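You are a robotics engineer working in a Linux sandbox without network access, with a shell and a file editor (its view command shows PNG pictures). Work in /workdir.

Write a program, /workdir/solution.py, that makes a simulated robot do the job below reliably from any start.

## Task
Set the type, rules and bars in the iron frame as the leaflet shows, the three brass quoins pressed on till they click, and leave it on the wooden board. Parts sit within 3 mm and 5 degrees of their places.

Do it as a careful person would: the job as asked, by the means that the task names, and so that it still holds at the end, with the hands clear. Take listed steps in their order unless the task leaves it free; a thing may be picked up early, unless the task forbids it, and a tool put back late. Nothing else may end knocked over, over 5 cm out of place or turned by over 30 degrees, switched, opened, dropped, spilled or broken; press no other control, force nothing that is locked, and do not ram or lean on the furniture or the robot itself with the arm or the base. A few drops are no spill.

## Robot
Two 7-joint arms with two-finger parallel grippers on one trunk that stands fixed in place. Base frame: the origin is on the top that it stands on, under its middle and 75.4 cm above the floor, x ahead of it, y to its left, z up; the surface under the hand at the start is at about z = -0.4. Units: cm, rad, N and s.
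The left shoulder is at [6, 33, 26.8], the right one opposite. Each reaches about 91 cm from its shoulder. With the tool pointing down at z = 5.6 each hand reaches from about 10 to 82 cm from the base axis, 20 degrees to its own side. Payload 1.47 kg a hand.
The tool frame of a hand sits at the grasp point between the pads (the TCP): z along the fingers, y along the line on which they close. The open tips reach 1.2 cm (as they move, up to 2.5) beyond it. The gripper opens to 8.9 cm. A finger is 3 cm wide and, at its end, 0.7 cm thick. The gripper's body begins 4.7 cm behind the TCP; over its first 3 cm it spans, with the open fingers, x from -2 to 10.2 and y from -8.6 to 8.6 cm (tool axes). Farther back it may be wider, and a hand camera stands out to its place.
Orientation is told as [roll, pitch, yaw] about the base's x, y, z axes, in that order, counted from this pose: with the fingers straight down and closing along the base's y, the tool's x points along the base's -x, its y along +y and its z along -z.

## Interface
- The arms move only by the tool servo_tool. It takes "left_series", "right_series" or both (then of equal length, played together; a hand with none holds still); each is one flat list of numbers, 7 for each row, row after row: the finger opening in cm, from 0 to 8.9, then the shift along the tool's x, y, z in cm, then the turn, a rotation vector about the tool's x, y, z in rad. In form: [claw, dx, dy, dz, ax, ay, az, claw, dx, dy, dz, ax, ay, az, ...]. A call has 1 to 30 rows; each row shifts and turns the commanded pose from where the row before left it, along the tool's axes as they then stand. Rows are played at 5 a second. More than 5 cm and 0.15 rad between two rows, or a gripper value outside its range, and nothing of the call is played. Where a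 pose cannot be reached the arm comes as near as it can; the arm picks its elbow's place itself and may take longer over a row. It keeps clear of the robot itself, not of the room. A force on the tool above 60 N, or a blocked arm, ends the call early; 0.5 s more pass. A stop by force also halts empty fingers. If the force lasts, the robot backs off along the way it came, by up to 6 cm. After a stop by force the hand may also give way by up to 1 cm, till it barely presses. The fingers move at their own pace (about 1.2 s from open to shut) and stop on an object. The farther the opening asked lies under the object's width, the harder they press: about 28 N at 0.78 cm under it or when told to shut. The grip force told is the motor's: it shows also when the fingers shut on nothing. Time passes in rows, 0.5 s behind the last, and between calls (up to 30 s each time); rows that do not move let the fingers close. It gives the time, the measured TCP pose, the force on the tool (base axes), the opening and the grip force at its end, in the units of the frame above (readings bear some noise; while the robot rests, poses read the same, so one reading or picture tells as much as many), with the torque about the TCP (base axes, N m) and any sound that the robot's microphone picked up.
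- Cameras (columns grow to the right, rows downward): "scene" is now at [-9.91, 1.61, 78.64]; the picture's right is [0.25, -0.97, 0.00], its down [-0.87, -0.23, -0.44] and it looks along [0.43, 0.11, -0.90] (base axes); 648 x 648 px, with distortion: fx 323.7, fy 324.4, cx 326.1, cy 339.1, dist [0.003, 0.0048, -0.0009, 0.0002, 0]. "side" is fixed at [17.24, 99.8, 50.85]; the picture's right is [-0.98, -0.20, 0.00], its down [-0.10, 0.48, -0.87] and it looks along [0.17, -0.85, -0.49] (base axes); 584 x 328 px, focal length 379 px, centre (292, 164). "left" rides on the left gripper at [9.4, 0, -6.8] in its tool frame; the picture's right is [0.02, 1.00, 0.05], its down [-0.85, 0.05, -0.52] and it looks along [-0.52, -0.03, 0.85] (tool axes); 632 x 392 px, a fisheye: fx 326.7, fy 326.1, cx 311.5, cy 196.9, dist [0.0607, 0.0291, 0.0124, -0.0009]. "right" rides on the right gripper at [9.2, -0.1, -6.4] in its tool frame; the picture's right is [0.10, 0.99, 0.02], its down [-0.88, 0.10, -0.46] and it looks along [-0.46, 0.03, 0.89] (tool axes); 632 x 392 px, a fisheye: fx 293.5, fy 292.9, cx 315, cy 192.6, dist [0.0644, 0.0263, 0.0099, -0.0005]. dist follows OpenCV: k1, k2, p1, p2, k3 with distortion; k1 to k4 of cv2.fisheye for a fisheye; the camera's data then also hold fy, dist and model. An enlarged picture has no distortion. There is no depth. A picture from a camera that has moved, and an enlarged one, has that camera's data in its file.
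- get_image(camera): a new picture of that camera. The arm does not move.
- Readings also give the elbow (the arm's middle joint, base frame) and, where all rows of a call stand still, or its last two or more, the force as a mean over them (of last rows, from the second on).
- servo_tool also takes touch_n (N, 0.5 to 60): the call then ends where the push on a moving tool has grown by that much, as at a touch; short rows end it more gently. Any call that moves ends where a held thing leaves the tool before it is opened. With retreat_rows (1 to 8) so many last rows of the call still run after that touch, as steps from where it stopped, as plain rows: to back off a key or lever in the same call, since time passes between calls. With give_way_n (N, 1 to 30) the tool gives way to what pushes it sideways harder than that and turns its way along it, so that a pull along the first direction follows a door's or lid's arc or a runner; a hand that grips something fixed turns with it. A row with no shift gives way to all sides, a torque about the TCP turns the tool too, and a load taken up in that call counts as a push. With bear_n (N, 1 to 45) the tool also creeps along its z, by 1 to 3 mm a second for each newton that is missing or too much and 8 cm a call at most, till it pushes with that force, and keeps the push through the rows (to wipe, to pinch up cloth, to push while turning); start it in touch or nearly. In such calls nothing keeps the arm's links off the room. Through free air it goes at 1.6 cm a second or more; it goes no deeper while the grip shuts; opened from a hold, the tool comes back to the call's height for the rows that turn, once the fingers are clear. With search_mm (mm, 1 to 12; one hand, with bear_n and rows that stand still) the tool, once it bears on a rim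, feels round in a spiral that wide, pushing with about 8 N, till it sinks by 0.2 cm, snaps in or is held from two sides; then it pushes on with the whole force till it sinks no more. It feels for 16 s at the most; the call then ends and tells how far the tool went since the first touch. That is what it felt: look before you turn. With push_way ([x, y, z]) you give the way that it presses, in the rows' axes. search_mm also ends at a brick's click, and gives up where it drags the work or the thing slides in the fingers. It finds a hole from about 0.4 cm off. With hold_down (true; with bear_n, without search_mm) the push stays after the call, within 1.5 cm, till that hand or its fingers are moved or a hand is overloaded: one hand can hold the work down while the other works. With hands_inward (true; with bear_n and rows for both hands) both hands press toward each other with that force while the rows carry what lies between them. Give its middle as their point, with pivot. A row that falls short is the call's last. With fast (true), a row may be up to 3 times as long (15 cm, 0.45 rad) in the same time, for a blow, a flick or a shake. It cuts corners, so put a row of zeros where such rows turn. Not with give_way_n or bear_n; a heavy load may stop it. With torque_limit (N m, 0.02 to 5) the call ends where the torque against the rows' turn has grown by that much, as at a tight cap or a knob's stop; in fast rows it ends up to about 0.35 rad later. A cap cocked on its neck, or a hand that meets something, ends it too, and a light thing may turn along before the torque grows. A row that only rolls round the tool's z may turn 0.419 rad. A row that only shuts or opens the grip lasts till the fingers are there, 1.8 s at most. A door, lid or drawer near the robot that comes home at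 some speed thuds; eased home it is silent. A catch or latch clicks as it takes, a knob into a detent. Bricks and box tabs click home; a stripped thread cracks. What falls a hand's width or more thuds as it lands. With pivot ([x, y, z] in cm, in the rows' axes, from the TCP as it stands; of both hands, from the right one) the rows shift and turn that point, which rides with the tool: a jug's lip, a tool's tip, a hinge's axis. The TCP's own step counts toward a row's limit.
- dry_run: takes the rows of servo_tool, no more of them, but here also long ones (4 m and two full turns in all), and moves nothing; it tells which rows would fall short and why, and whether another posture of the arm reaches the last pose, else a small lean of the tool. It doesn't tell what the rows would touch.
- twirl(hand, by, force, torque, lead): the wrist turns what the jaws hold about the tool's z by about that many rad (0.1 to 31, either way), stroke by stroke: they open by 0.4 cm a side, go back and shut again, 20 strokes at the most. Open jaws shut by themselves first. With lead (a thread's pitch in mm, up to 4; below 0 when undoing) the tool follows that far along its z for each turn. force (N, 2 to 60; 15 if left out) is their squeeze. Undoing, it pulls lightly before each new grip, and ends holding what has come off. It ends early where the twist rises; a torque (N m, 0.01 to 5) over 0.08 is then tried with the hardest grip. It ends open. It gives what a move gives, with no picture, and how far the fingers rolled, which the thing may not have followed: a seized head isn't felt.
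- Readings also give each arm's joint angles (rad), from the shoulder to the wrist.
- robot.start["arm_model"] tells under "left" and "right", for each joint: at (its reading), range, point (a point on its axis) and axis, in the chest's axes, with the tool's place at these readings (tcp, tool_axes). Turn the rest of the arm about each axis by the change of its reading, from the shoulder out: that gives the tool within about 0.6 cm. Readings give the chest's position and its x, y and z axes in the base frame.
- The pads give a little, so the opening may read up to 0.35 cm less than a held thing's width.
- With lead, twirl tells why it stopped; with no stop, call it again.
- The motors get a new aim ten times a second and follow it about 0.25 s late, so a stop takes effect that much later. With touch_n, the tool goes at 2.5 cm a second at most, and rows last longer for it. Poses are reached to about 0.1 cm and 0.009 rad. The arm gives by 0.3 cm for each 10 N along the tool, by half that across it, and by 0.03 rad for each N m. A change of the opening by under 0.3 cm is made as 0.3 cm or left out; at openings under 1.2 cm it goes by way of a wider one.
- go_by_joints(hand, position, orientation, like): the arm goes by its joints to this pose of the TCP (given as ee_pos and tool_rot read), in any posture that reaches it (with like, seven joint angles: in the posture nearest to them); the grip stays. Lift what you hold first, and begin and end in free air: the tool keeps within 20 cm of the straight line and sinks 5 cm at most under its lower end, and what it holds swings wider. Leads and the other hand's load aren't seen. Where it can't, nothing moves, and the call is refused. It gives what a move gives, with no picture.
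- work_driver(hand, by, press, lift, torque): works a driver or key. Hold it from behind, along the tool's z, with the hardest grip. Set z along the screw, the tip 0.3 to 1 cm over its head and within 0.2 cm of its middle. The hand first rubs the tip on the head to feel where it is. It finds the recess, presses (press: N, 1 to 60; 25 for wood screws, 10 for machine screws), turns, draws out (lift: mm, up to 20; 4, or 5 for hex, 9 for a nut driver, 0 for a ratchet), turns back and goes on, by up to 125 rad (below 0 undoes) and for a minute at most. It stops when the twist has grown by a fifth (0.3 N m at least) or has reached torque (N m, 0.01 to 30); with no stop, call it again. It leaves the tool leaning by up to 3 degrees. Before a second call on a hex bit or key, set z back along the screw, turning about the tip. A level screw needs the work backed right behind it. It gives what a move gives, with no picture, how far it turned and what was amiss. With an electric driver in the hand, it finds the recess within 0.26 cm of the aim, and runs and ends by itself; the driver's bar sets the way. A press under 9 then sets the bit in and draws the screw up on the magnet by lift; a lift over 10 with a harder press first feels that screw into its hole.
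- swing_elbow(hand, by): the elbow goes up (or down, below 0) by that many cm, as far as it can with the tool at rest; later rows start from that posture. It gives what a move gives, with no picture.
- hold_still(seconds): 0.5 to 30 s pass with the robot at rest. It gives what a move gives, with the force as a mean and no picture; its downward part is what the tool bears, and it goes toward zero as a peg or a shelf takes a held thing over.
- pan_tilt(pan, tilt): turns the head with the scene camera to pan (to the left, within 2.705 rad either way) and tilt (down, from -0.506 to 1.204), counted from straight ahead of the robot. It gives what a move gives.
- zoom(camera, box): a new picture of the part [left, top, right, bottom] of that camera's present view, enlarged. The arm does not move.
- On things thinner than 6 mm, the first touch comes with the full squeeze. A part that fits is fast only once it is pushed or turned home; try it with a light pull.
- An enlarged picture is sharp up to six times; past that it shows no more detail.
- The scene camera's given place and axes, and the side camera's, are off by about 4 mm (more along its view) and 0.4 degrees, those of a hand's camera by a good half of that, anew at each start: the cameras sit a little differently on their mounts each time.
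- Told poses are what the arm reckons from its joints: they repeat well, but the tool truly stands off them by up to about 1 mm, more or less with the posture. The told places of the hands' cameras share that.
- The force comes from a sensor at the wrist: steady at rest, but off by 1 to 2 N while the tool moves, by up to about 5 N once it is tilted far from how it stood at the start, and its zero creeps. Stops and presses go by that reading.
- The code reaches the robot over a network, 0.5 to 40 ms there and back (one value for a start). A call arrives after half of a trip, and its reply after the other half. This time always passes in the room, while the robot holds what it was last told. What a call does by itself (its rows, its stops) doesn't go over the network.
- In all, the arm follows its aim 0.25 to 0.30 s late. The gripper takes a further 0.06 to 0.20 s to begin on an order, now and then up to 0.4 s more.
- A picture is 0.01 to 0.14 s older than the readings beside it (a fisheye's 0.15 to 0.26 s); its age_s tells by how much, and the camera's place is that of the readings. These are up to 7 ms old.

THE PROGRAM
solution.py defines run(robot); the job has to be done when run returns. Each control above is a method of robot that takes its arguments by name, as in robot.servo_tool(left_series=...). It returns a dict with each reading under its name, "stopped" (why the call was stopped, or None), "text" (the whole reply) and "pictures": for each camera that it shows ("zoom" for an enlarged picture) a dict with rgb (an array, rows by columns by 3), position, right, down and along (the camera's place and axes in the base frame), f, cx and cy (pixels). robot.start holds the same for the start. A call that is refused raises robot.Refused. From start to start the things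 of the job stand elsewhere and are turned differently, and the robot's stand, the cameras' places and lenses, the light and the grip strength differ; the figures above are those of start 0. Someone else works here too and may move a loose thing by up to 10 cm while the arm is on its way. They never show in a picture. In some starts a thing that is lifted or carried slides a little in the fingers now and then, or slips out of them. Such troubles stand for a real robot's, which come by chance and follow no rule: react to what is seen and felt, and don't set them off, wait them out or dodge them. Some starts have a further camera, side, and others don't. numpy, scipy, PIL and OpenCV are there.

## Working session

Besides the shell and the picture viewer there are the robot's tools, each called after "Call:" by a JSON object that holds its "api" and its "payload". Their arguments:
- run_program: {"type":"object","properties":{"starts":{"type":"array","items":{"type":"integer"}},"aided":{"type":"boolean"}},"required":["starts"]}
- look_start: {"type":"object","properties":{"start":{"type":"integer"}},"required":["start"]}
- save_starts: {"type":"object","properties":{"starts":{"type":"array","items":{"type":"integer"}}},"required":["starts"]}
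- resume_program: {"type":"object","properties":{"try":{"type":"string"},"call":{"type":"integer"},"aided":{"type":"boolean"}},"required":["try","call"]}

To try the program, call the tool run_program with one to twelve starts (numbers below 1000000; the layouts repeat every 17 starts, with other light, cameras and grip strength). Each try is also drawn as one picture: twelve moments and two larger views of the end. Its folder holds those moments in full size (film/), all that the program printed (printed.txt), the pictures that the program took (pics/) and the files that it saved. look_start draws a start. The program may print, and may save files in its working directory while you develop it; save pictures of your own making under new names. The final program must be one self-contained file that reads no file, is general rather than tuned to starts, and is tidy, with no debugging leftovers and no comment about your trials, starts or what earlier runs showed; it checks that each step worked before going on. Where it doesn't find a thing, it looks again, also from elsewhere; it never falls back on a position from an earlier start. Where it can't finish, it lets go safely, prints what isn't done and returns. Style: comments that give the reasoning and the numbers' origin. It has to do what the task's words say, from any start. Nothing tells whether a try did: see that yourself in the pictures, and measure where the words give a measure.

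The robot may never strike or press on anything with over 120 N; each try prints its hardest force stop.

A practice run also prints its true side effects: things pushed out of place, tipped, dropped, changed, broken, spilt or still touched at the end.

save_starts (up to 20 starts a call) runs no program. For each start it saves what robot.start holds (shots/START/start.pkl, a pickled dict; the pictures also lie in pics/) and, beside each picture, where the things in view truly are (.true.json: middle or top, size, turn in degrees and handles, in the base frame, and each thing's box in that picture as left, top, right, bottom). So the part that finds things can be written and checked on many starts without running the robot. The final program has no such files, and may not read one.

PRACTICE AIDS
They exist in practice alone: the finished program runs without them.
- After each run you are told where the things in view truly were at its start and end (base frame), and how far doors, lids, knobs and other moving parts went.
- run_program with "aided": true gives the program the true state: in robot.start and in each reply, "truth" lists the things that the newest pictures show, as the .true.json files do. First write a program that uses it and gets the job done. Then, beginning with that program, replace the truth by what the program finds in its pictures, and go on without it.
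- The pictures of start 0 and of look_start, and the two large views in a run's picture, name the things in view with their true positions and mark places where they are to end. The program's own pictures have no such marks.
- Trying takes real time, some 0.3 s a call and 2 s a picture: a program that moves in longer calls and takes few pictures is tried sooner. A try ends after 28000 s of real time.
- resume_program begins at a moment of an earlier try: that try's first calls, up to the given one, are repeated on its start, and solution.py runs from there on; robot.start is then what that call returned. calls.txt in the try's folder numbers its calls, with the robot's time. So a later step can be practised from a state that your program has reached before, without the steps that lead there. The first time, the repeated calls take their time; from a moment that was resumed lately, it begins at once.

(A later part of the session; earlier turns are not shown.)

```bash
cd /workdir && cat src/c_vision.py; cat ed.py b.sh bs.sh br.py lg.py tr.py
```

```text
# ---------------------------------------------------------------- seeing
# Pictures are kept as logarithms, so that neither exposure nor colour cast
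# changes the step across an edge.

EDGE_STEP = 0.035       # the slope per pixel that counts as half an edge
# Brightness, warmth and redness.  Hue counts for more: the bars are as bright as the board.
TONES = np.float32([[1 / 3, 1 / 3, 1 / 3], [.8, 0, -.8], [1.4, -2.8, 1.4]]).T
# Weights of red, green and blue that make a step from wood to ink about as large as that.
# The letters are glossy: darker than the wood as a rule, but greyer or brighter where they glare.
INK = {"dark": np.float32([[-.42, -.16, .06], [-1, 0, .8], [-.4, 0, .6]]).T,
       "red": np.float32([[.9, -1.5, .6]]).T}

SURE, LIKELY = 0.64, 0.42       # scores for finding a thing anew, and again where it was expected


class View:
    """A picture with its camera's geometry; `blocks` are solids known to be in the way."""

    def __init__(self, picture, blocks=()):
        self.picture, self.blocks = picture, list(blocks)
        self.log = np.log(cv2.GaussianBlur(np.float32(picture["rgb"]), (0, 0), 0.7) + 20)
        self.correct(np.zeros(6))

    def correct(self, error):
        """Allow for the camera's error on its mount: a shift and a turn, in its own axes."""
        axes = np.array([self.picture[k] for k in ("right", "down", "along")], float).T
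        self.eye = np.array(self.picture["position"], float) + axes @ error[:3]
        self.axes = axes @ turn(error[3:])

    def project(self, points):
        return to_pixels(self.picture, (points - self.eye) @ self.axes)

    def covers(self, points, margin=3):
        pixels = self.project(points)
        limit = np.array(self.log.shape[1::-1]) - 1 - margin
        return ((pixels > margin) & (pixels < limit)).all(-1)

    def sees(self, points, blocks=()):
        seen = self.covers(points)
        for block in [*self.blocks, *blocks]:
            seen &= ~block.hides(self.eye, points)
        return seen

    def sample(self, pixels):
        return cv2.remap(self.log, np.float32(pixels), None, cv2.INTER_LINEAR,
                         borderMode=cv2.BORDER_REPLICATE)

    def colours(self, points):
        return self.sample(self.project(points)[None])[0]

    def scale(self, point):
        """Pixels per cm at that point."""
        return self.picture["f"] / np.linalg.norm(point - self.eye)


def to_pixels(camera, points):
    """Project points given in the camera's axes; enlarged pictures have no distortion."""
    flat = points[..., :2] / np.maximum(points[..., 2:], 1e-3)
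    if camera.get("model") == "fisheye":
        radius = np.maximum(np.linalg.norm(flat, axis=-1, keepdims=True), 1e-9)
        angle = np.arctan(radius)
        flat = flat * angle * np.polyval([*camera["dist"][::-1], 1], angle ** 2) / radius
    focal = (camera["f"], camera.get("fy", camera["f"]))
    return flat * focal + (camera["cx"] - 0.5, camera["cy"] - 0.5)


class Plan:
    """A square of a view, redrawn as seen from straight above at the height of `middle`."""
    CELL = 0.125

    def __init__(self, view, middle, half):
        self.view, self.middle = view, np.array(middle, float)
        self.n = fft.next_fast_len(int(2 * half / self.CELL))
        steps = (np.arange(self.n) - self.n // 2) * self.CELL
        self.grid = self.middle + np.stack([*np.meshgrid(steps, steps), np.zeros((self.n,) * 2)], -1)
        image = cv2.GaussianBlur(view.sample(view.project(self.grid)), (0, 0), 0.6)
        dx, dy = (cv2.Sobel(image, -1, a, 1 - a, scale=1 / 8) for a in (1, 0))
        self.slope = (dx + 1j * dy) * view.covers(self.grid)[..., None]
        self.spectra = {}

    def spectrum(self, ink):
        """Edge directions as complex numbers; doubled in angle where their sign is unknown."""
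        if ink not in self.spectra:
            if ink:
                slope = self.slope @ INK[ink][:, :2].mean(1)
                field = slope / np.hypot(abs(slope), 1.5 * EDGE_STEP)
            else:
                power = (abs(self.slope) ** 2).mean(-1)
                nearby = cv2.blur(power, (5, 5))
                field = (self.slope ** 2).mean(-1) / (np.maximum(power, 1.5 * nearby)
                                                      + (0.7 * EDGE_STEP) ** 2)
            self.spectra[ink] = fft.fft2(np.complex64(field))
        return self.spectra[ink]

    def match(self, shape, pose):
        """How well the shape's upper edges fit, for every shift of the pose across the plan."""
        eye, box = self.view.eye, shape.box(pose)
        _, up, high = box.upper_face()
        points, ways, marked = shape.edges(pose, eye)
        upper = ((points - box.middle) @ up > high / 2 - 0.6) & (abs(ways @ up) < 0.5)
        if not shape.period and abs(pose[2, 2]) < 0.7:
            upper[:] = True     # a round thing that lies has no upper edges
        points, ways, marked = points[upper], ways[upper], marked[upper]
        ways = unit(ways - (points - eye) * ways[:, 2:] / (points[:, 2:] - eye[2]))
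        points = eye + (points - eye) * (self.middle[2] - eye[2]) / (points[:, 2:] - eye[2])
        cells = np.rint((points - self.middle)[:, :2] / self.CELL).astype(int) % self.n
        inward = 1j * (ways[:, 0] + 1j * ways[:, 1])
        total = 0
        for ink, chosen, values in ((None, ~marked, inward ** 2), (shape.ink, marked, inward)):
            if chosen.any():
                stencil = np.zeros((self.n, self.n), np.complex64)
                np.add.at(stencil, (cells[chosen, 1], cells[chosen, 0]), values[chosen])
                total = total + self.spectrum(ink) * fft.fft2(stencil).conj()
        return fft.ifft2(total).real / len(points)


def resting(shape, axes, x, y, level):
    """The pose with these axes in which the shape's middle is over x, y and it lies on `level`."""
    box = shape.box(make_pose(axes=axes))
    return make_pose((x - box.middle[0], y - box.middle[1], level - box.foot), axes)


def levelled(shape, pose, level):
    """The nearest pose in which the shape lies flat on `level`."""
    box = shape.box(pose)
    axis = np.cross(box.upper_face()[1], Z)
    tipping = turn(unit(axis) * np.arcsin(np.linalg.norm(axis)))
    return resting(shape, tipping @ pose[:3, :3], *box.middle[:2], level)


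def guesses(views, shape, spot, reach, plans, lie=np.eye(3), yaws=None, most=4):
    """Likely poses, with rough scores, within `reach` of a spot at the height of the shape's foot."""
    box = shape.box(resting(shape, lie, *spot))
    _, up, high = box.upper_face()
    radius = np.linalg.norm((box.corners() - box.middle)[:, :2], axis=1).max()
    key = (round(box.middle[2] + up[2] * high / 2, 2), 3 * np.ceil(radius / 3))
    if key not in plans:
        plans[key] = [Plan(view, (spot[0], spot[1], key[0]), reach + key[1] + 0.3) for view in views]
    if yaws is None:
        # Steps in which the shape's farthest point moves by 3 mm.
        period = shape.period if abs(lie[2, 2]) > 0.99 else 2 * PI
        yaws = np.linspace(0, period, max(1, int(period * radius / 0.3)), endpoint=False)
    poses = [resting(shape, turn(Z * yaw) @ lie, *spot) for yaw in yaws]
    shifts = plans[key][0].grid - plans[key][0].middle
    top, which = np.zeros(shifts.shape[:2], np.float32), np.zeros(shifts.shape[:2], int)
    for k, pose in enumerate(poses):
        score = sum(plan.match(shape, pose) for plan in plans[key]) / len(views)
        which[score > top] = k
        top = np.maximum(top, score)
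    peaks = (top == cv2.dilate(top, np.ones((7, 7)))) & (top > 0.3 / len(views))
    peaks = map(tuple, np.argwhere(peaks & (abs(shifts).max(-1) <= reach)))
    return [(shifted(poses[which[cell]], shifts[cell]), top[cell])
            for cell in sorted(peaks, key=lambda cell: -top[cell])[:most]]


def trace(view, shape, pose, reach, blocks=(), fewest=12):
    """Look across each visible edge point for the edge in the picture, up to `reach` pixels off.

    Gives the points, their normals in the picture, the offsets found (pixels), how
    sure each edge is (0 to 1), which are marked, and the share of the shape in sight.
    """
    points, ways, marked = shape.edges(pose, view.eye)
    seen = view.sees(points, blocks)
    if seen.sum() < fewest:
        return None
    points, ways, marked = points[seen], ways[seen], marked[seen]
    pixels = view.project(points)
    along = unit(view.project(points + 0.01 * ways) - pixels)
    across = np.c_[along[:, 1], -along[:, 0]]
    offsets = np.arange(-np.ceil(2 * reach) - 3, np.ceil(2 * reach) + 4) / 2
    line = pixels[:, None] + offsets[:, None] * across[:, None]
    before, middle, after = (view.sample(line + k * along[:, None]) for k in (-1.5, 0, 1.5))
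    profile = (before + middle + after) / 3
    slope, askew = (profile[:, 4:] - profile[:, :-4]) / 2, (after - before)[:, 2:-2] / 3
    strength = np.linalg.norm(slope @ TONES, axis=-1) - np.linalg.norm(askew @ TONES, axis=-1)
    if marked.any():
        ink = INK[shape.ink]
        strength[marked] = (slope[marked] @ ink - abs(askew[marked] @ ink)).max(-1)
    strength /= EDGE_STEP
    left, here, right, offsets = strength[:, :-2], strength[:, 1:-1], strength[:, 2:], offsets[3:-3]
    crest = np.where((here >= left) & (here > right), np.maximum(here, 0), 0)
    pick = np.arange(len(points)), (crest ** 0.5 * np.exp(-(offsets / reach) ** 2)).argmax(1)
    bend = np.minimum(left + right - 2 * here, -1e-6)[pick]
    found = offsets[pick[1]] + np.clip(0.25 * (left - right)[pick] / bend, -0.25, 0.25)
    sure = crest[pick] ** 2 / (crest[pick] ** 2 + 0.5)
    return points, across, found, sure, marked, seen.mean()


def pixel_slopes(view, points, across):
    """How many pixels each point moves across its edge per cm along the base's axes."""
    pixels = view.project(points)
    return np.stack([((view.project(points + 0.01 * way) - pixels) * across).sum(1) / 0.01
                     for way in (X, Y, Z)], 1)


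# The motions that a fit may use, each a shift and a turn.
ANY_WAY = np.eye(6)
FLAT, ANY_HEIGHT = ANY_WAY[[0, 1, 5]], ANY_WAY[[0, 1, 2, 5]]


def refine(views, shape, pose, free=FLAT, blocks=(), reaches=(.22, .15, .1, .08)):
    """Draw the pose onto the edges in the views by the motions listed in `free`."""
    if not shape.period:
        spin = np.r_[0, 0, 0, pose[:3, 2]]
        free = free - np.outer(free @ spin, spin)
    for reach in reaches:
        middle = shape.box(pose).middle
        normal, wanted = 0.1 * np.eye(len(free)), np.zeros(len(free))
        for view in views:
            pixels = max(1.3, reach * view.scale(middle))
            traced = trace(view, shape, pose, pixels, blocks)
            if traced:
                points, across, found, sure, marked, _ = traced
                slopes = pixel_slopes(view, points, across)
                slopes = np.c_[slopes, np.cross(points - middle, slopes)] @ free.T
                weighted = slopes.T * sure * (1 + marked) / (1 + (1.5 * found / pixels) ** 2)
                normal += weighted @ slopes
                wanted += weighted @ found
        step = np.linalg.solve(normal, wanted) @ free
        pose = make_pose(middle + step[:3], turn(step[3:])) @ shifted(pose, -middle)
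    return pose


def right_colour(view, shape, pose, blocks):
    """Whether the faces in sight have roughly the colour of the shape's stuff."""
    if shape.period:
        box = Box(pose, shape.size * (-.5, -.5, 0), (*shape.size[:2] / 2, min(shape.size[2], BODY)))
        pairs = np.array(list(itertools.product(np.linspace(-.8, .8, 6), repeat=2)))
        spots = np.zeros((0, 3))
        for axis, sign in itertools.product(range(3), (-1, 1)):
            face = box.middle + (np.insert(pairs, axis, sign, 1) * box.half) @ box.axes.T
            spots = np.r_[spots, face[unit(view.eye - face) @ box.axes[:, axis] * sign > 0.2]]
    else:
        spots = apply(pose, list(itertools.product((-.4, 0, .4), (-.4, 0, .4), (.8, 1.6, 2.4, 3))))
    spots = spots[view.sees(spots, blocks)]
    if shape.stuff == "iron" or len(spots) < 5:
        return True
    red, green, blue = view.colours(spots).T
    # Iron and paper are grey, give or take 0.1 of colour cast; wood and brass are well beyond that.
    if shape.stuff == "hardwood":
        return np.percentile(red - green, 70) > 0.09
    return np.percentile(red - blue, 85) > 0.2


def judge(view, shape, pose, blocks=()):
    """From 0 to 1: how well the view bears out the shape at that pose."""
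    reach = max(1.3, 0.08 * view.scale(pose[:3, 3]))
    traced = trace(view, shape, pose, reach, blocks)
    if not traced:
        return 0.0
    points, _, found, sure, marked, in_sight = traced
    support = sure / (1 + (found / reach) ** 4)
    overall = np.mean([support[group].mean() for group in (marked, ~marked) if group.sum() > 5])
    # A thing that fits along its sides but lacks an end is a piece of something else.
    local = apply(inverse(pose), points)[:, :2] / shape.size[:2]
    side = np.c_[local, -local].argmax(1)
    weakest = min(support[side == k].mean() for k in range(4) if (side == k).sum() > 2)
    score = (0.75 * overall + 0.25 * weakest) * min(1.0, 0.6 + 0.7 * in_sight)
    # Glare takes the colour away, but then only a very good fit will do.
    return score if right_colour(view, shape, pose, blocks) else 0.6 * score


def in_sight(view, shape, pose, blocks=()):
    """The share of the shape's edges that the view would show."""
    return view.sees(shape.edges(pose, view.eye)[0], blocks).mean()


def fit_ends(view, shape, pose, blocks=()):
    """The long edges of a rule or bar fit anywhere along it; slide it to where its ends fit."""
    if not shape.slender:
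        return pose
    ends = Shape(shape.size, shape.stuff, shape.ink)
    ends.rows = shape.rows[abs(shape.rows[:, 3]) < 0.5]
    reach = max(1.3, 0.08 * view.scale(pose[:3, 3]))

    def evidence(shift):
        traced = trace(view, ends, pose @ flat_pose(shift, 0, 0), reach, blocks, fewest=4)
        if not traced:
            return -abs(shift)
        _, _, found, sure, marked, _ = traced
        return (sure ** 2 / (1 + (found / reach) ** 2) - 0.2) @ (1 + 3 * marked) - 0.4 * abs(shift)

    return pose @ flat_pose(max(np.linspace(-3, 3, 61), key=evidence), 0, 0)


def fit(view, shape, start, blocks=(), free=FLAT):
    """The pose near `start` that suits the view, and its score."""
    poses = [refine([view], shape, start, free, blocks)]
    slid = fit_ends(view, shape, poses[0], blocks)
    if mismatch(poses[0], slid)[0] > 0.05:
        poses.append(refine([view], shape, slid, free, blocks, reaches=(.1, .08)))
    return best((pose, judge(view, shape, pose, blocks)) for pose in poses)


def best(fits):
    """Of (thing, score) pairs, the one with the highest score."""
    return max(fits, key=lambda found: found[1], default=(None, 0.0))


def relocate(view, shape, pose, reach, blocks=(), free=FLAT, possible=lambda pose: True):
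    """The best possible fit, and its score, within `reach` and a few degrees of a known pose."""
    box = shape.box(pose)
    spot = (*box.middle[:2], box.foot)
    yaws = np.arange(-3, 4) * 0.25 / box.half.max() if shape.period else [0]
    starts = [(pose, 0)] + guesses([view], shape, spot, reach, {}, pose[:3, :3], yaws, most=3)
    fits = [fit(view, shape, start, blocks, free) for start, _ in starts]
    return best([(pose, 0.0)] + [found for found in fits if possible(found[0])])


def find_height(view, shape, pose, blocks=()):
    """Like relocate, for a camera that may be off by some 2 cm in any direction."""
    return best(relocate(view, shape, shifted(pose, Z * rise), 3, blocks, ANY_HEIGHT)
                for rise in np.linspace(-2.1, 2.1, 15))


def likeness(view, kind, pose, blocks):
    """The correlation between a letter's inked area and the colours on the block's top."""
    width, outlines = TYPE[kind]
    spots = list(itertools.product(np.linspace(-.47, .47, 20) * width, np.linspace(-2, 2, 28)))
    inked = sum(np.array([cv2.pointPolygonTest(np.float32(outline), spot, False) > 0
                          for spot in spots]) for outline in outlines) % 2
    points = apply(pose, np.c_[spots, np.full(len(spots), (BODY + TYPE_HIGH) / 2)])
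    seen = view.sees(points, blocks)
    if seen.sum() < 50:
        return 0.0
    colours, inked = view.colours(points[seen]) @ INK[SHAPES[kind].ink], inked[seen]
    return max(unit((colours - colours.mean(0)).T) @ unit(inked - inked.mean()))


def read_letter(view, pose, blocks):
    """Which letter stands there, and which way round: all of them are tried on the block."""
    readings = []
    for kind in TYPE:
        shape = SHAPES[kind]
        for yaw in np.arange(0, shape.period - 1, PI):
            found, score = fit(view, shape, pose @ flat_pose(0, 0, 0, yaw), blocks)
            readings.append(((kind, found), score + 2 * likeness(view, kind, found, blocks)))
    return best(readings)[0]


def swivelled(shape, pose, axes):
    """The pose turned about the shape's middle by a rotation in the shape's own axes."""
    middle = Z * shape.size[2] / 2
    return pose @ make_pose(middle - axes @ middle, axes)


def plainest(shape, pose):
    """Of the poses that look the same, the one with a bar's z upward or a quoin's y level."""
    if not shape.period:
        return swivelled(shape, pose, turn(Z * np.arctan2(pose[2, 1], pose[2, 0])))
    return swivelled(shape, pose, turn(X * PI)) if not shape.ink and pose[2, 2] < 0 else pose


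def find_fallen(views, kind, spot, reach, levels, solids, doubt):
    """The pose and score of a part that may lie on any face, lean, or rest on other things.

    Rough matches for a few ways of lying are fitted in three views; then the
    best of them are shaken at random, and turned onto other faces, to get better.
    `doubt` tells how much speaks against the part's filling a certain block of space.
    """
    shape, slender, chance = SHAPES[kind], SHAPES[kind].slender, np.random.default_rng(0)

    def around(pose):
        box = shape.box(pose)
        return [other for other in solids
                if other.distance(box.middle) < box.half.max() + 2 and other.gap(box) > -0.3]

    def settle(start, reaches=(.4, .28, .18, .12, .08)):
        blocks = around(start)
        pose = plainest(shape, refine(views, shape, start, ANY_WAY, blocks, reaches))
        score = np.sort([judge(view, shape, pose, blocks) for view in views]) @ (0.2, 0.4, 0.4)
        if kind in TYPE and score > LIKELY:     # the bare block fits as well upside down
            score += 0.4 * max([0] + [likeness(view, kind, pose, blocks) - 0.3 for view in views
                                      if unit(view.eye - pose[:3, 3]) @ pose[:3, 2] > 0.3])
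        return pose, score - doubt(shape.box(pose))

    def leading(fits, count):
        chosen = []
        for pose, _ in sorted(fits, key=lambda found: -found[1]):
            if len(chosen) < count and all(np.dot(mismatch(pose, other), (1, 4)) > 0.9
                                           for other in chosen):
                chosen.append(pose)
        return chosen

    ways = [X] if slender or not shape.period else [X, -X, Y, -Y]
    lies = [turn(way * angle) for way in ways for angle in (0.55, PI / 2)] + [np.eye(3), turn(X * PI)]
    fits = []
    for lie in lies[:-1] if slender else lies:
        starts = [(pose, score - 0.3 * doubt(shape.box(pose))) for level in levels
                  for pose, score in guesses(views, shape, (*spot[:2], level), reach, {}, lie, most=25)]
        fits += [settle(start) for start in leading(starts, 200 // len(lies))]
    faces = [axes for axes in Rotation.create_group("O").as_matrix()
             if not slender or abs(axes[0, 0]) > 0.5]
    wobble = (0.2, 0.03, 0.03) if slender else (0.2,) * 3
    for count in (12, 6, 3, 2):
        for pose in leading(fits, count):
            for axes in faces + [np.eye(3)] * 12:
                shaken = swivelled(shape, pose, axes @ turn(chance.normal(0, wobble)))
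                fits.append(settle(shifted(shaken, chance.normal(0, 0.11 * count ** 0.5, 3))))
            if slender:
                fits += [settle(fit_ends(view, shape, pose, around(pose)), (.12, .08))
                         for view in views]
    return best(fits)


def calibrate(views, pose, shift):
    """Fit a hand camera's mounting error and the frame's pose together; gives both and a score.

    The views look from different sides, so an error of the mount moves the frame
    differently in each.  The frame's height has to be known, by touch; the rest of
    `pose` is as the first view shows it, and `shift` is a first guess at the error.
    """
    shape, error = SHAPES["frame"], np.r_[shift, np.zeros(3)]
    pose = shifted(pose, views[0].axes @ shift * (1, 1, 0))
    prior = np.r_[0, 0, 0, [0.25 ** -2] * 3, [0.005 ** -2] * 3]    # told: some 2.5 mm, 0.25 degrees
    for reach in (.45, .3, .2, .15, .1, .1):
        normal, wanted = np.diag(prior + 1e-3), -prior * np.r_[0, 0, 0, error]
        for view in views:
            view.correct(error)
            pixels = max(1.5, reach * view.scale(pose[:3, 3]))
            points, across, found, sure, _, _ = trace(view, shape, pose, pixels)
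            slopes = pixel_slopes(view, points, across)
            slopes = np.c_[slopes[:, :2], np.cross(points - pose[:3, 3], slopes)[:, 2],
                           -slopes @ view.axes, -np.cross(points - view.eye, slopes) @ view.axes]
            # The points of one picture share the arm's error, so ten count as one.
            weighted = slopes.T * 0.1 * sure / (1 + (2 * found / pixels) ** 2)
            normal += weighted @ slopes
            wanted += weighted @ found
        step = np.linalg.solve(normal, wanted)
        pose = flat_pose(*(pose[:2, 3] + step[:2]), pose[2, 3], yaw_of(pose) + step[2])
        error += step[3:]
    return (error, pose), min(judge(view, shape, pose) for view in views)
import glob
def sub(f,a,b):
    f=glob.glob(f'/workdir/src/{f}_*.py')[0]
    s=open(f).read(); assert s.count(a)==1,(f,a,s.count(a)); open(f,'w').write(s.replace(a,b))
def span(f,a,b,new):
    """replace from a up to (not including) b"""
    f=glob.glob(f'/workdir/src/{f}_*.py')[0]
    s=open(f).read(); assert s.count(a)==1,(f,a,s.count(a)); i=s.index(a); j=s.index(b,i) if b else len(s)
    open(f,'w').write(s[:i]+new+s[j:])
cat src/[a-y]_*.py src/z_dev.py > solution.py && python3 -m py_compile solution.py
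(cat src/[a-y]_*.py src/z_dev.py; echo "PDROP=$1; NDROP=$2"; cat stress.py) > solution.py && python3 -m py_compile solution.py
"""br.py RUN CALL 'code': build a resume test; state is the last one saved before CALL"""
import sys,pickle,os
from st import states
n,st=[s for s in states(sys.argv[1]) if s[0]<=int(sys.argv[2])][-1]
S=pickle.load(open('shots/0/start.pkl','rb'))
os.system('sh b.sh')
open('solution.py','a').write(f'''
_ST=_p.loads({pickle.dumps(st)!r}); _AM=_p.loads({pickle.dumps(S['arm_model'])!r})
def _ready(j):
    for k in('frame','board','level','head_error'): setattr(j,k,_ST[k])
    j.loose=[Part(*p) for p in _ST['loose']]; j.set=dict(zip(PLACES,[Part(*p) for p in _ST['set']]))
    j.fixtures=[Box(j.board @ make_pose((0, 16.5, 0), turn(-X * 0.25)), (-27, 0, -2), (27, 50, 45)),Box(np.eye(4), (-9, -3, 7), (7, 3, 30)), Box(np.eye(4), (-7, -5.5, -2), (5.5, 5.5, 9))]
    for a,d in zip(j.arms,_ST['arms']): a.camera_error,a.level,a.wrist_sense,a.fixtures,a.claw=d['camera_error'],d['level'],d['wrist_sense'],j.fixtures,a.opening
    {sys.argv[3] if len(sys.argv)>3 else ''}
Job.get_ready=_ready
_run2=run
def run(robot):
    robot.start['arm_model']=_AM; robot.start['pictures']={{h:robot.get_image(camera=h)['pictures'][h] for h in SHOULDERS}}
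    _run2(robot)
''')
print(n)
import sys,re
run='runs/'+sys.argv[1].replace('_','_start'); L=open(run+'/log.txt').read().split('\n')
a=sys.argv[2]; n=int(sys.argv[3]); pat=sys.argv[4] if len(sys.argv)>4 else '.'
i=[k for k,l in enumerate(L) if l.startswith('#'+a+' ' if a.isdigit() else '===== '+a)][0]
for l in L[i:i+n]:
    if 'dry_run' in l and 'short' not in l or not re.search(pat,l): continue
    l=re.sub(r" J \[.*?\]|\{'camera.*|\{'touch_n': 3.5\}|, |    |\d+\.\ds$",' ',l); l=re.sub(r'^(#\d+) [\d.]+ ',r'\1 ',l); l=re.sub(r"\['(.{40}).*'\]",r'\1',l); print(re.sub(' +',' ',l).replace('relocate ','')[:150])
import sys,glob,re
for d in sorted(glob.glob(f'runs/{sys.argv[1].replace("_","_start")}*')):
    L=open(d+'/log.txt').read().split('\n'); print('\n##',d[5:],L[-2]); n=None; last=None
    for i,l in enumerate(L):
        m=re.match(r'#(\d+) ',l)
        if m: n=m.group(1)
        if l.startswith('====='): step=l[6:].rsplit(' ',1)[0]
        o=None
        if l.startswith('PRINT') or 'Trouble:' in l or 'Error' in l: o=l.replace('PRINT ','').replace('the ','')[:42]+'@'+n
        if l.startswith('  >>') and 'check_set' not in l and 'put_aside' not in l: o=l[5:].replace("'",'').replace(' []','')
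        m=re.match(r' +look_for .* (t\d+)\) (\S+)',l)
        if m: o='%s/%s'%m.groups()
        if l.startswith('FINAL') or 'SLID' in l: o=l.strip().replace(', ',' ')
        if o:
            if 'step' in dir() and step!=last: print('\n ['+step+']',end=' '); last=step
            print(o,end='; ')
```

```bash
cd /workdir && grep -n "blocked" runs/0[23]*/log.txt | cut -c1-260 | head -20; grep -c "out of reach" runs/031*/log.txt; sed -n '/^#80 /,/^#100 /p' runs/031_start203/log.txt | grep -v dry_run | cut -c1-240
```

```text
runs/031_start203/log.txt:139:#89 195.2 L [30.8, 15.3, 7.41] [0, 29, 165] F [-0.9, 0.2, 0.4] w 2.09 27.2 J [-0.1, 1.2, -1.3] {'touch_n': 3.5} ['stops so far: 1', "stopped in row 2 (left hand): the arm was blocked (arm near the robot's body); the commanded pose
runs/031_start203/log.txt:146:#93 198.6 L [30.4, 15.1, 7.46] [0, 29, 165] F [-1.0, 0.1, 0.6] w 2.09 27.4 J [-0.1, 1.2, -1.3] {'touch_n': 3.5} ['stops so far: 2', "stopped in row 2 (left hand): the arm was blocked (arm near the robot's body); the commanded pose
runs/031_start203/log.txt:153:#97 201.6 L [30.14, 14.96, 7.45] [0, 29, 165] F [-1.0, 0.3, 0.7] w 2.09 27.4 J [-0.1, 1.2, -1.3] {'touch_n': 3.5} ['stops so far: 3', "stopped in row 1 (left hand): the arm was blocked (arm near the robot's body); the commanded po
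runs/031_start189/log.txt:6
runs/031_start191/log.txt:0
runs/031_start192/log.txt:0
runs/031_start193/log.txt:1
runs/031_start195/log.txt:6
runs/031_start197/log.txt:0
runs/031_start199/log.txt:0
runs/031_start201/log.txt:0
runs/031_start202/log.txt:6
runs/031_start203/log.txt:5
#80 183.3 L [43.21, 20.5, 9.96] [0, 29, 165] F [-1.1, 0.0, 0.8] w 3.23 0.0 J [-0.1, 0.7, -0.6]   
#81 get_image {'camera': 'left'} 
    relocate star (44.14 20.36 0.50 y76.1 t0) 0.82 d0.13 0.0s
    choose_grasp left h166 tilt29 w2.1 o3.30 (44.14 20.36 0.50 y76.1 t0) 0.2s
#82 185.1 L [43.27, 20.62, 6.94] [0, 29, 166] F [-0.8, -0.1, 0.8] w 3.23 0.0 J [0.2, 0.3, -0.2]   
#83 get_image {'camera': 'left'} 
    relocate star (44.12 20.34 0.50 y76.0 t0) 0.86 d0.03 0.0s
    choose_grasp left h166 tilt29 w2.1 o3.30 (44.12 20.34 0.50 y76.0 t0) 0.2s
#84 187.3 L [43.19, 20.52, 4.07] [0, 29, 166] F [-0.7, 0.0, 1.0] w 3.23 0.0 J [0.2, 0.3, -0.2] {'touch_n': 3.5}  
#85 189.2 L [43.15, 20.58, 3.96] [0, 29, 166] F [-1.0, 0.1, 0.6] w 2.09 27.4 J [0.2, 0.3, -0.2]   
#86 192.5 L [30.54, 16.2, 8.02] [0, 28, 165] F [-1.1, 0.0, 0.7] w 2.09 26.9 J [0.4, 0.8, -1.0]   
#87 get_image {'camera': 'left'} 
    INHAND star -0.13 0 0.8
    relocate frame (26.37 9.18 0.50 y-105.0 t0) 0.66 d0.09 0.0s
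    relocate frame (26.37 9.18 0.50 y-105.0 t0) 0.66 d0.09 0.1s
#88 194.1 L [30.81, 15.28, 7.41] [0, 29, 165] F [-1.0, 0.3, 0.6] w 2.09 27.5 J [-0.1, 1.2, -1.3]   
#89 195.2 L [30.8, 15.3, 7.41] [0, 29, 165] F [-0.9, 0.2, 0.4] w 2.09 27.2 J [-0.1, 1.2, -1.3] {'touch_n': 3.5} ['stops so far: 1', "stopped in row 2 (left hand): the arm was blocked (arm near the robot's body); the commanded pose is now th
#90 196.6 L [30.64, 16.15, 7.99] [0, 29, 165] F [-1.0, -0.1, 0.5] w 2.09 27.7 J [0.1, 1.0, -1.4]  ['stops so far: 1'] 
#91 get_image {'camera': 'left'} 
    INHAND star -0.07 0 0.79
    relocate frame (26.37 9.17 0.50 y-104.9 t0) 0.73 d0.02 0.0s
    relocate frame (26.37 9.17 0.50 y-104.9 t0) 0.73 d0.02 0.1s
#92 197.5 L [30.37, 15.11, 7.44] [0, 29, 165] F [-0.9, 0.1, 1.0] w 2.09 27.6 J [-0.1, 1.2, -1.3]  ['stops so far: 1'] 
#93 198.6 L [30.4, 15.1, 7.46] [0, 29, 165] F [-1.0, 0.1, 0.6] w 2.09 27.4 J [-0.1, 1.2, -1.3] {'touch_n': 3.5} ['stops so far: 2', "stopped in row 2 (left hand): the arm was blocked (arm near the robot's body); the commanded pose is now th
#94 199.9 L [30.64, 16.13, 7.99] [0, 29, 165] F [-1.0, -0.2, 0.7] w 2.09 27.3 J [0.1, 1.0, -1.4]  ['stops so far: 2'] 
#95 get_image {'camera': 'left'} 
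    INHAND star -0.09 0 0.75
    relocate frame (26.37 9.19 0.50 y-104.9 t0) 0.75 d0.02 0.1s
    relocate frame (26.37 9.19 0.50 y-104.9 t0) 0.75 d0.02 0.1s
#96 201.0 L [30.13, 14.92, 7.45] [0, 29, 165] F [-1.2, -0.4, 0.3] w 2.09 27.3 J [-0.1, 1.2, -1.3]  ['stops so far: 2'] 
#97 201.6 L [30.14, 14.96, 7.45] [0, 29, 165] F [-1.0, 0.3, 0.7] w 2.09 27.4 J [-0.1, 1.2, -1.3] {'touch_n': 3.5} ['stops so far: 3', "stopped in row 1 (left hand): the arm was blocked (arm near the robot's body); the commanded pose is now 
PRINT the star does not come down to the frame's floor
===== star 1
#98 202.3 L [30.14, 14.95, 7.46] [0, 29, 165] F [-1.2, 0.2, 0.7] w 2.09 26.9 J [-0.1, 1.2, -1.3]  ['stops so far: 3'] 
#99 203.5 L [30.11, 14.88, 10.52] [0, 29, 165] F [-1.1, 0.2, 0.5] w 2.09 27.5 J [0.4, 0.6, -1.6]  ['stops so far: 3'] 
#100 204.2 R [30.38, -53.53, 26.04] [0, 0, -130] F [0.5, 0.1, 0.2] w 8.88 0.2 J [0.6, -0.9, -0.9]  ['stops so far: 3'] 
```

```bash
cd /workdir && grep -h "out of reach\|blocked" runs/031_start{189,195,202,203}/log.txt | grep -v dry_run | cut -c1-330 | head -14; grep -n "^ *89\b" runs/031_start203/calls.txt | cut -c1-600; ls runs/031_start203 | head -20
```

```text
#163 278.8 L [25.26, 27.93, 6.31] [0, 0, -175] F [-0.3, 0.1, 0.7] w 3.97 0.1 J [0.0, 0.4, 0.1] {'touch_n': 3.5} ["left hand out of reach, approached as far as the arm can: row 2 (row 2: the arm would meet the robot's body; short by 0.4 cm and 0.0 rad)"] 
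#164 279.5 L [25.26, 27.93, 6.32] [0, 0, -175] F [-0.1, 0.0, 0.4] w 3.97 0.1 J [0.0, 0.4, 0.1]  ["left hand out of reach, approached as far as the arm can: row 1 (row 1: the arm would meet the robot's body; short by 0.7 cm and 0.0 rad)"] 
#165 280.3 L [25.26, 27.93, 6.32] [0, 0, -175] F [-0.3, 0.3, 0.6] w 3.97 0.1 J [0.0, 0.4, 0.1] {'touch_n': 3.5} ["left hand out of reach, approached as far as the arm can: row 1 (row 1: the arm would meet the robot's body; short by 0.4 cm and 0.0 rad)"] 
#201 362.4 L [25.31, 27.86, 6.26] [0, 0, -85] F [-0.2, -0.1, 0.2] w 5.36 0.1 J [0.0, 0.4, 1.7] {'touch_n': 3.5} ["left hand out of reach, approached as far as the arm can: row 2 (row 2: the arm would meet the robot's body; short by 0.4 cm and 0.0 rad)"] 
#202 363.2 L [25.31, 27.86, 6.26] [0, 0, -85] F [-0.3, -0.4, 0.3] w 5.36 0.0 J [0.0, 0.4, 1.7]  ["left hand out of reach, approached as far as the arm can: row 1 (row 1: the arm would meet the robot's body; short by 0.7 cm and 0.0 rad)"] 
#203 363.9 L [25.31, 27.86, 6.26] [0, 0, -85] F [-0.4, -0.5, 0.0] w 5.36 0.0 J [0.0, 0.4, 1.7] {'touch_n': 3.5} ["left hand out of reach, approached as far as the arm can: row 1 (row 1: the arm would meet the robot's body; short by 0.4 cm and 0.0 rad)"] 
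#348 560.7 L [26.8, 19.26, 6.67] [-11, 0, 76] F [-0.3, 0.0, 0.3] w 8.85 0.0 J [0.4, 0.4, -1.4] {'touch_n': 3.5} ["left hand out of reach, approached as far as the arm can: row 2 (row 2: the arm would meet the robot's body; short by 0.5 cm and 0.0 rad)"] 
#349 561.5 L [26.81, 19.25, 6.68] [-11, 0, 76] F [0.0, -0.1, -0.1] w 8.85 0.0 J [0.4, 0.4, -1.4]  ["left hand out of reach, approached as far as the arm can: row 1 (row 1: the arm would meet the robot's body; short by 0.7 cm and 0.0 rad)"] 
#350 562.3 L [26.81, 19.25, 6.68] [-11, 0, 76] F [-0.4, 0.0, 0.2] w 8.85 0.0 J [0.4, 0.4, -1.4] {'touch_n': 3.5} ["left hand out of reach, approached as far as the arm can: row 1 (row 1: the arm would meet the robot's body; short by 0.4 cm and 0.0 rad)"] 
#384 642.7 L [26.74, 19.16, 6.33] [11, 0, -104] F [-0.5, 0.1, 0.3] w 8.85 0.0 J [0.4, 0.4, 1.8] {'touch_n': 3.5} ["left hand out of reach, approached as far as the arm can: row 2 (row 2: the arm would meet the robot's body; short by 0.4 cm and 0.0 rad)"] 
#385 643.5 L [26.74, 19.16, 6.34] [11, 0, -104] F [-0.4, 0.0, 0.1] w 8.85 0.1 J [0.4, 0.4, 1.8]  ["left hand out of reach, approached as far as the arm can: row 1 (row 1: the arm would meet the robot's body; short by 0.7 cm and 0.0 rad)"] 
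#386 644.3 L [26.75, 19.16, 6.34] [11, 0, -104] F [-0.7, 0.1, 0.3] w 8.85 0.1 J [0.4, 0.4, 1.8] {'touch_n': 3.5} ["left hand out of reach, approached as far as the arm can: row 1 (row 1: the arm would meet the robot's body; short by 0.4 cm and 0.0 rad)"] 
#628 928.6 R [22.24, -22.45, 7.65] [0, 0, -180] F [0.0, 0.2, -0.2] w 2.6 0.2 J [0.3, 0.4, 0.3] {'touch_n': 3.5} ["right hand out of reach, approached as far as the arm can: row 2 (row 2: the arm would meet the robot's body; short by 0.4 cm and 0.0 rad)"] 
#629 929.4 R [22.25, -22.44, 7.66] [0, 0, -180] F [0.1, 0.2, -0.1] w 2.6 0.0 J [0.3, 0.4, 0.3]  ["right hand out of reach, approached as far as the arm can: row 1 (row 1: the arm would meet the robot's body; short by 0.7 cm and 0.0 rad)"] 
89:89 195.2 s servo_tool
calls.txt
film
film.png
fits.pkl
log.txt
pics
printed.txt
solution.py
state.pkl
```

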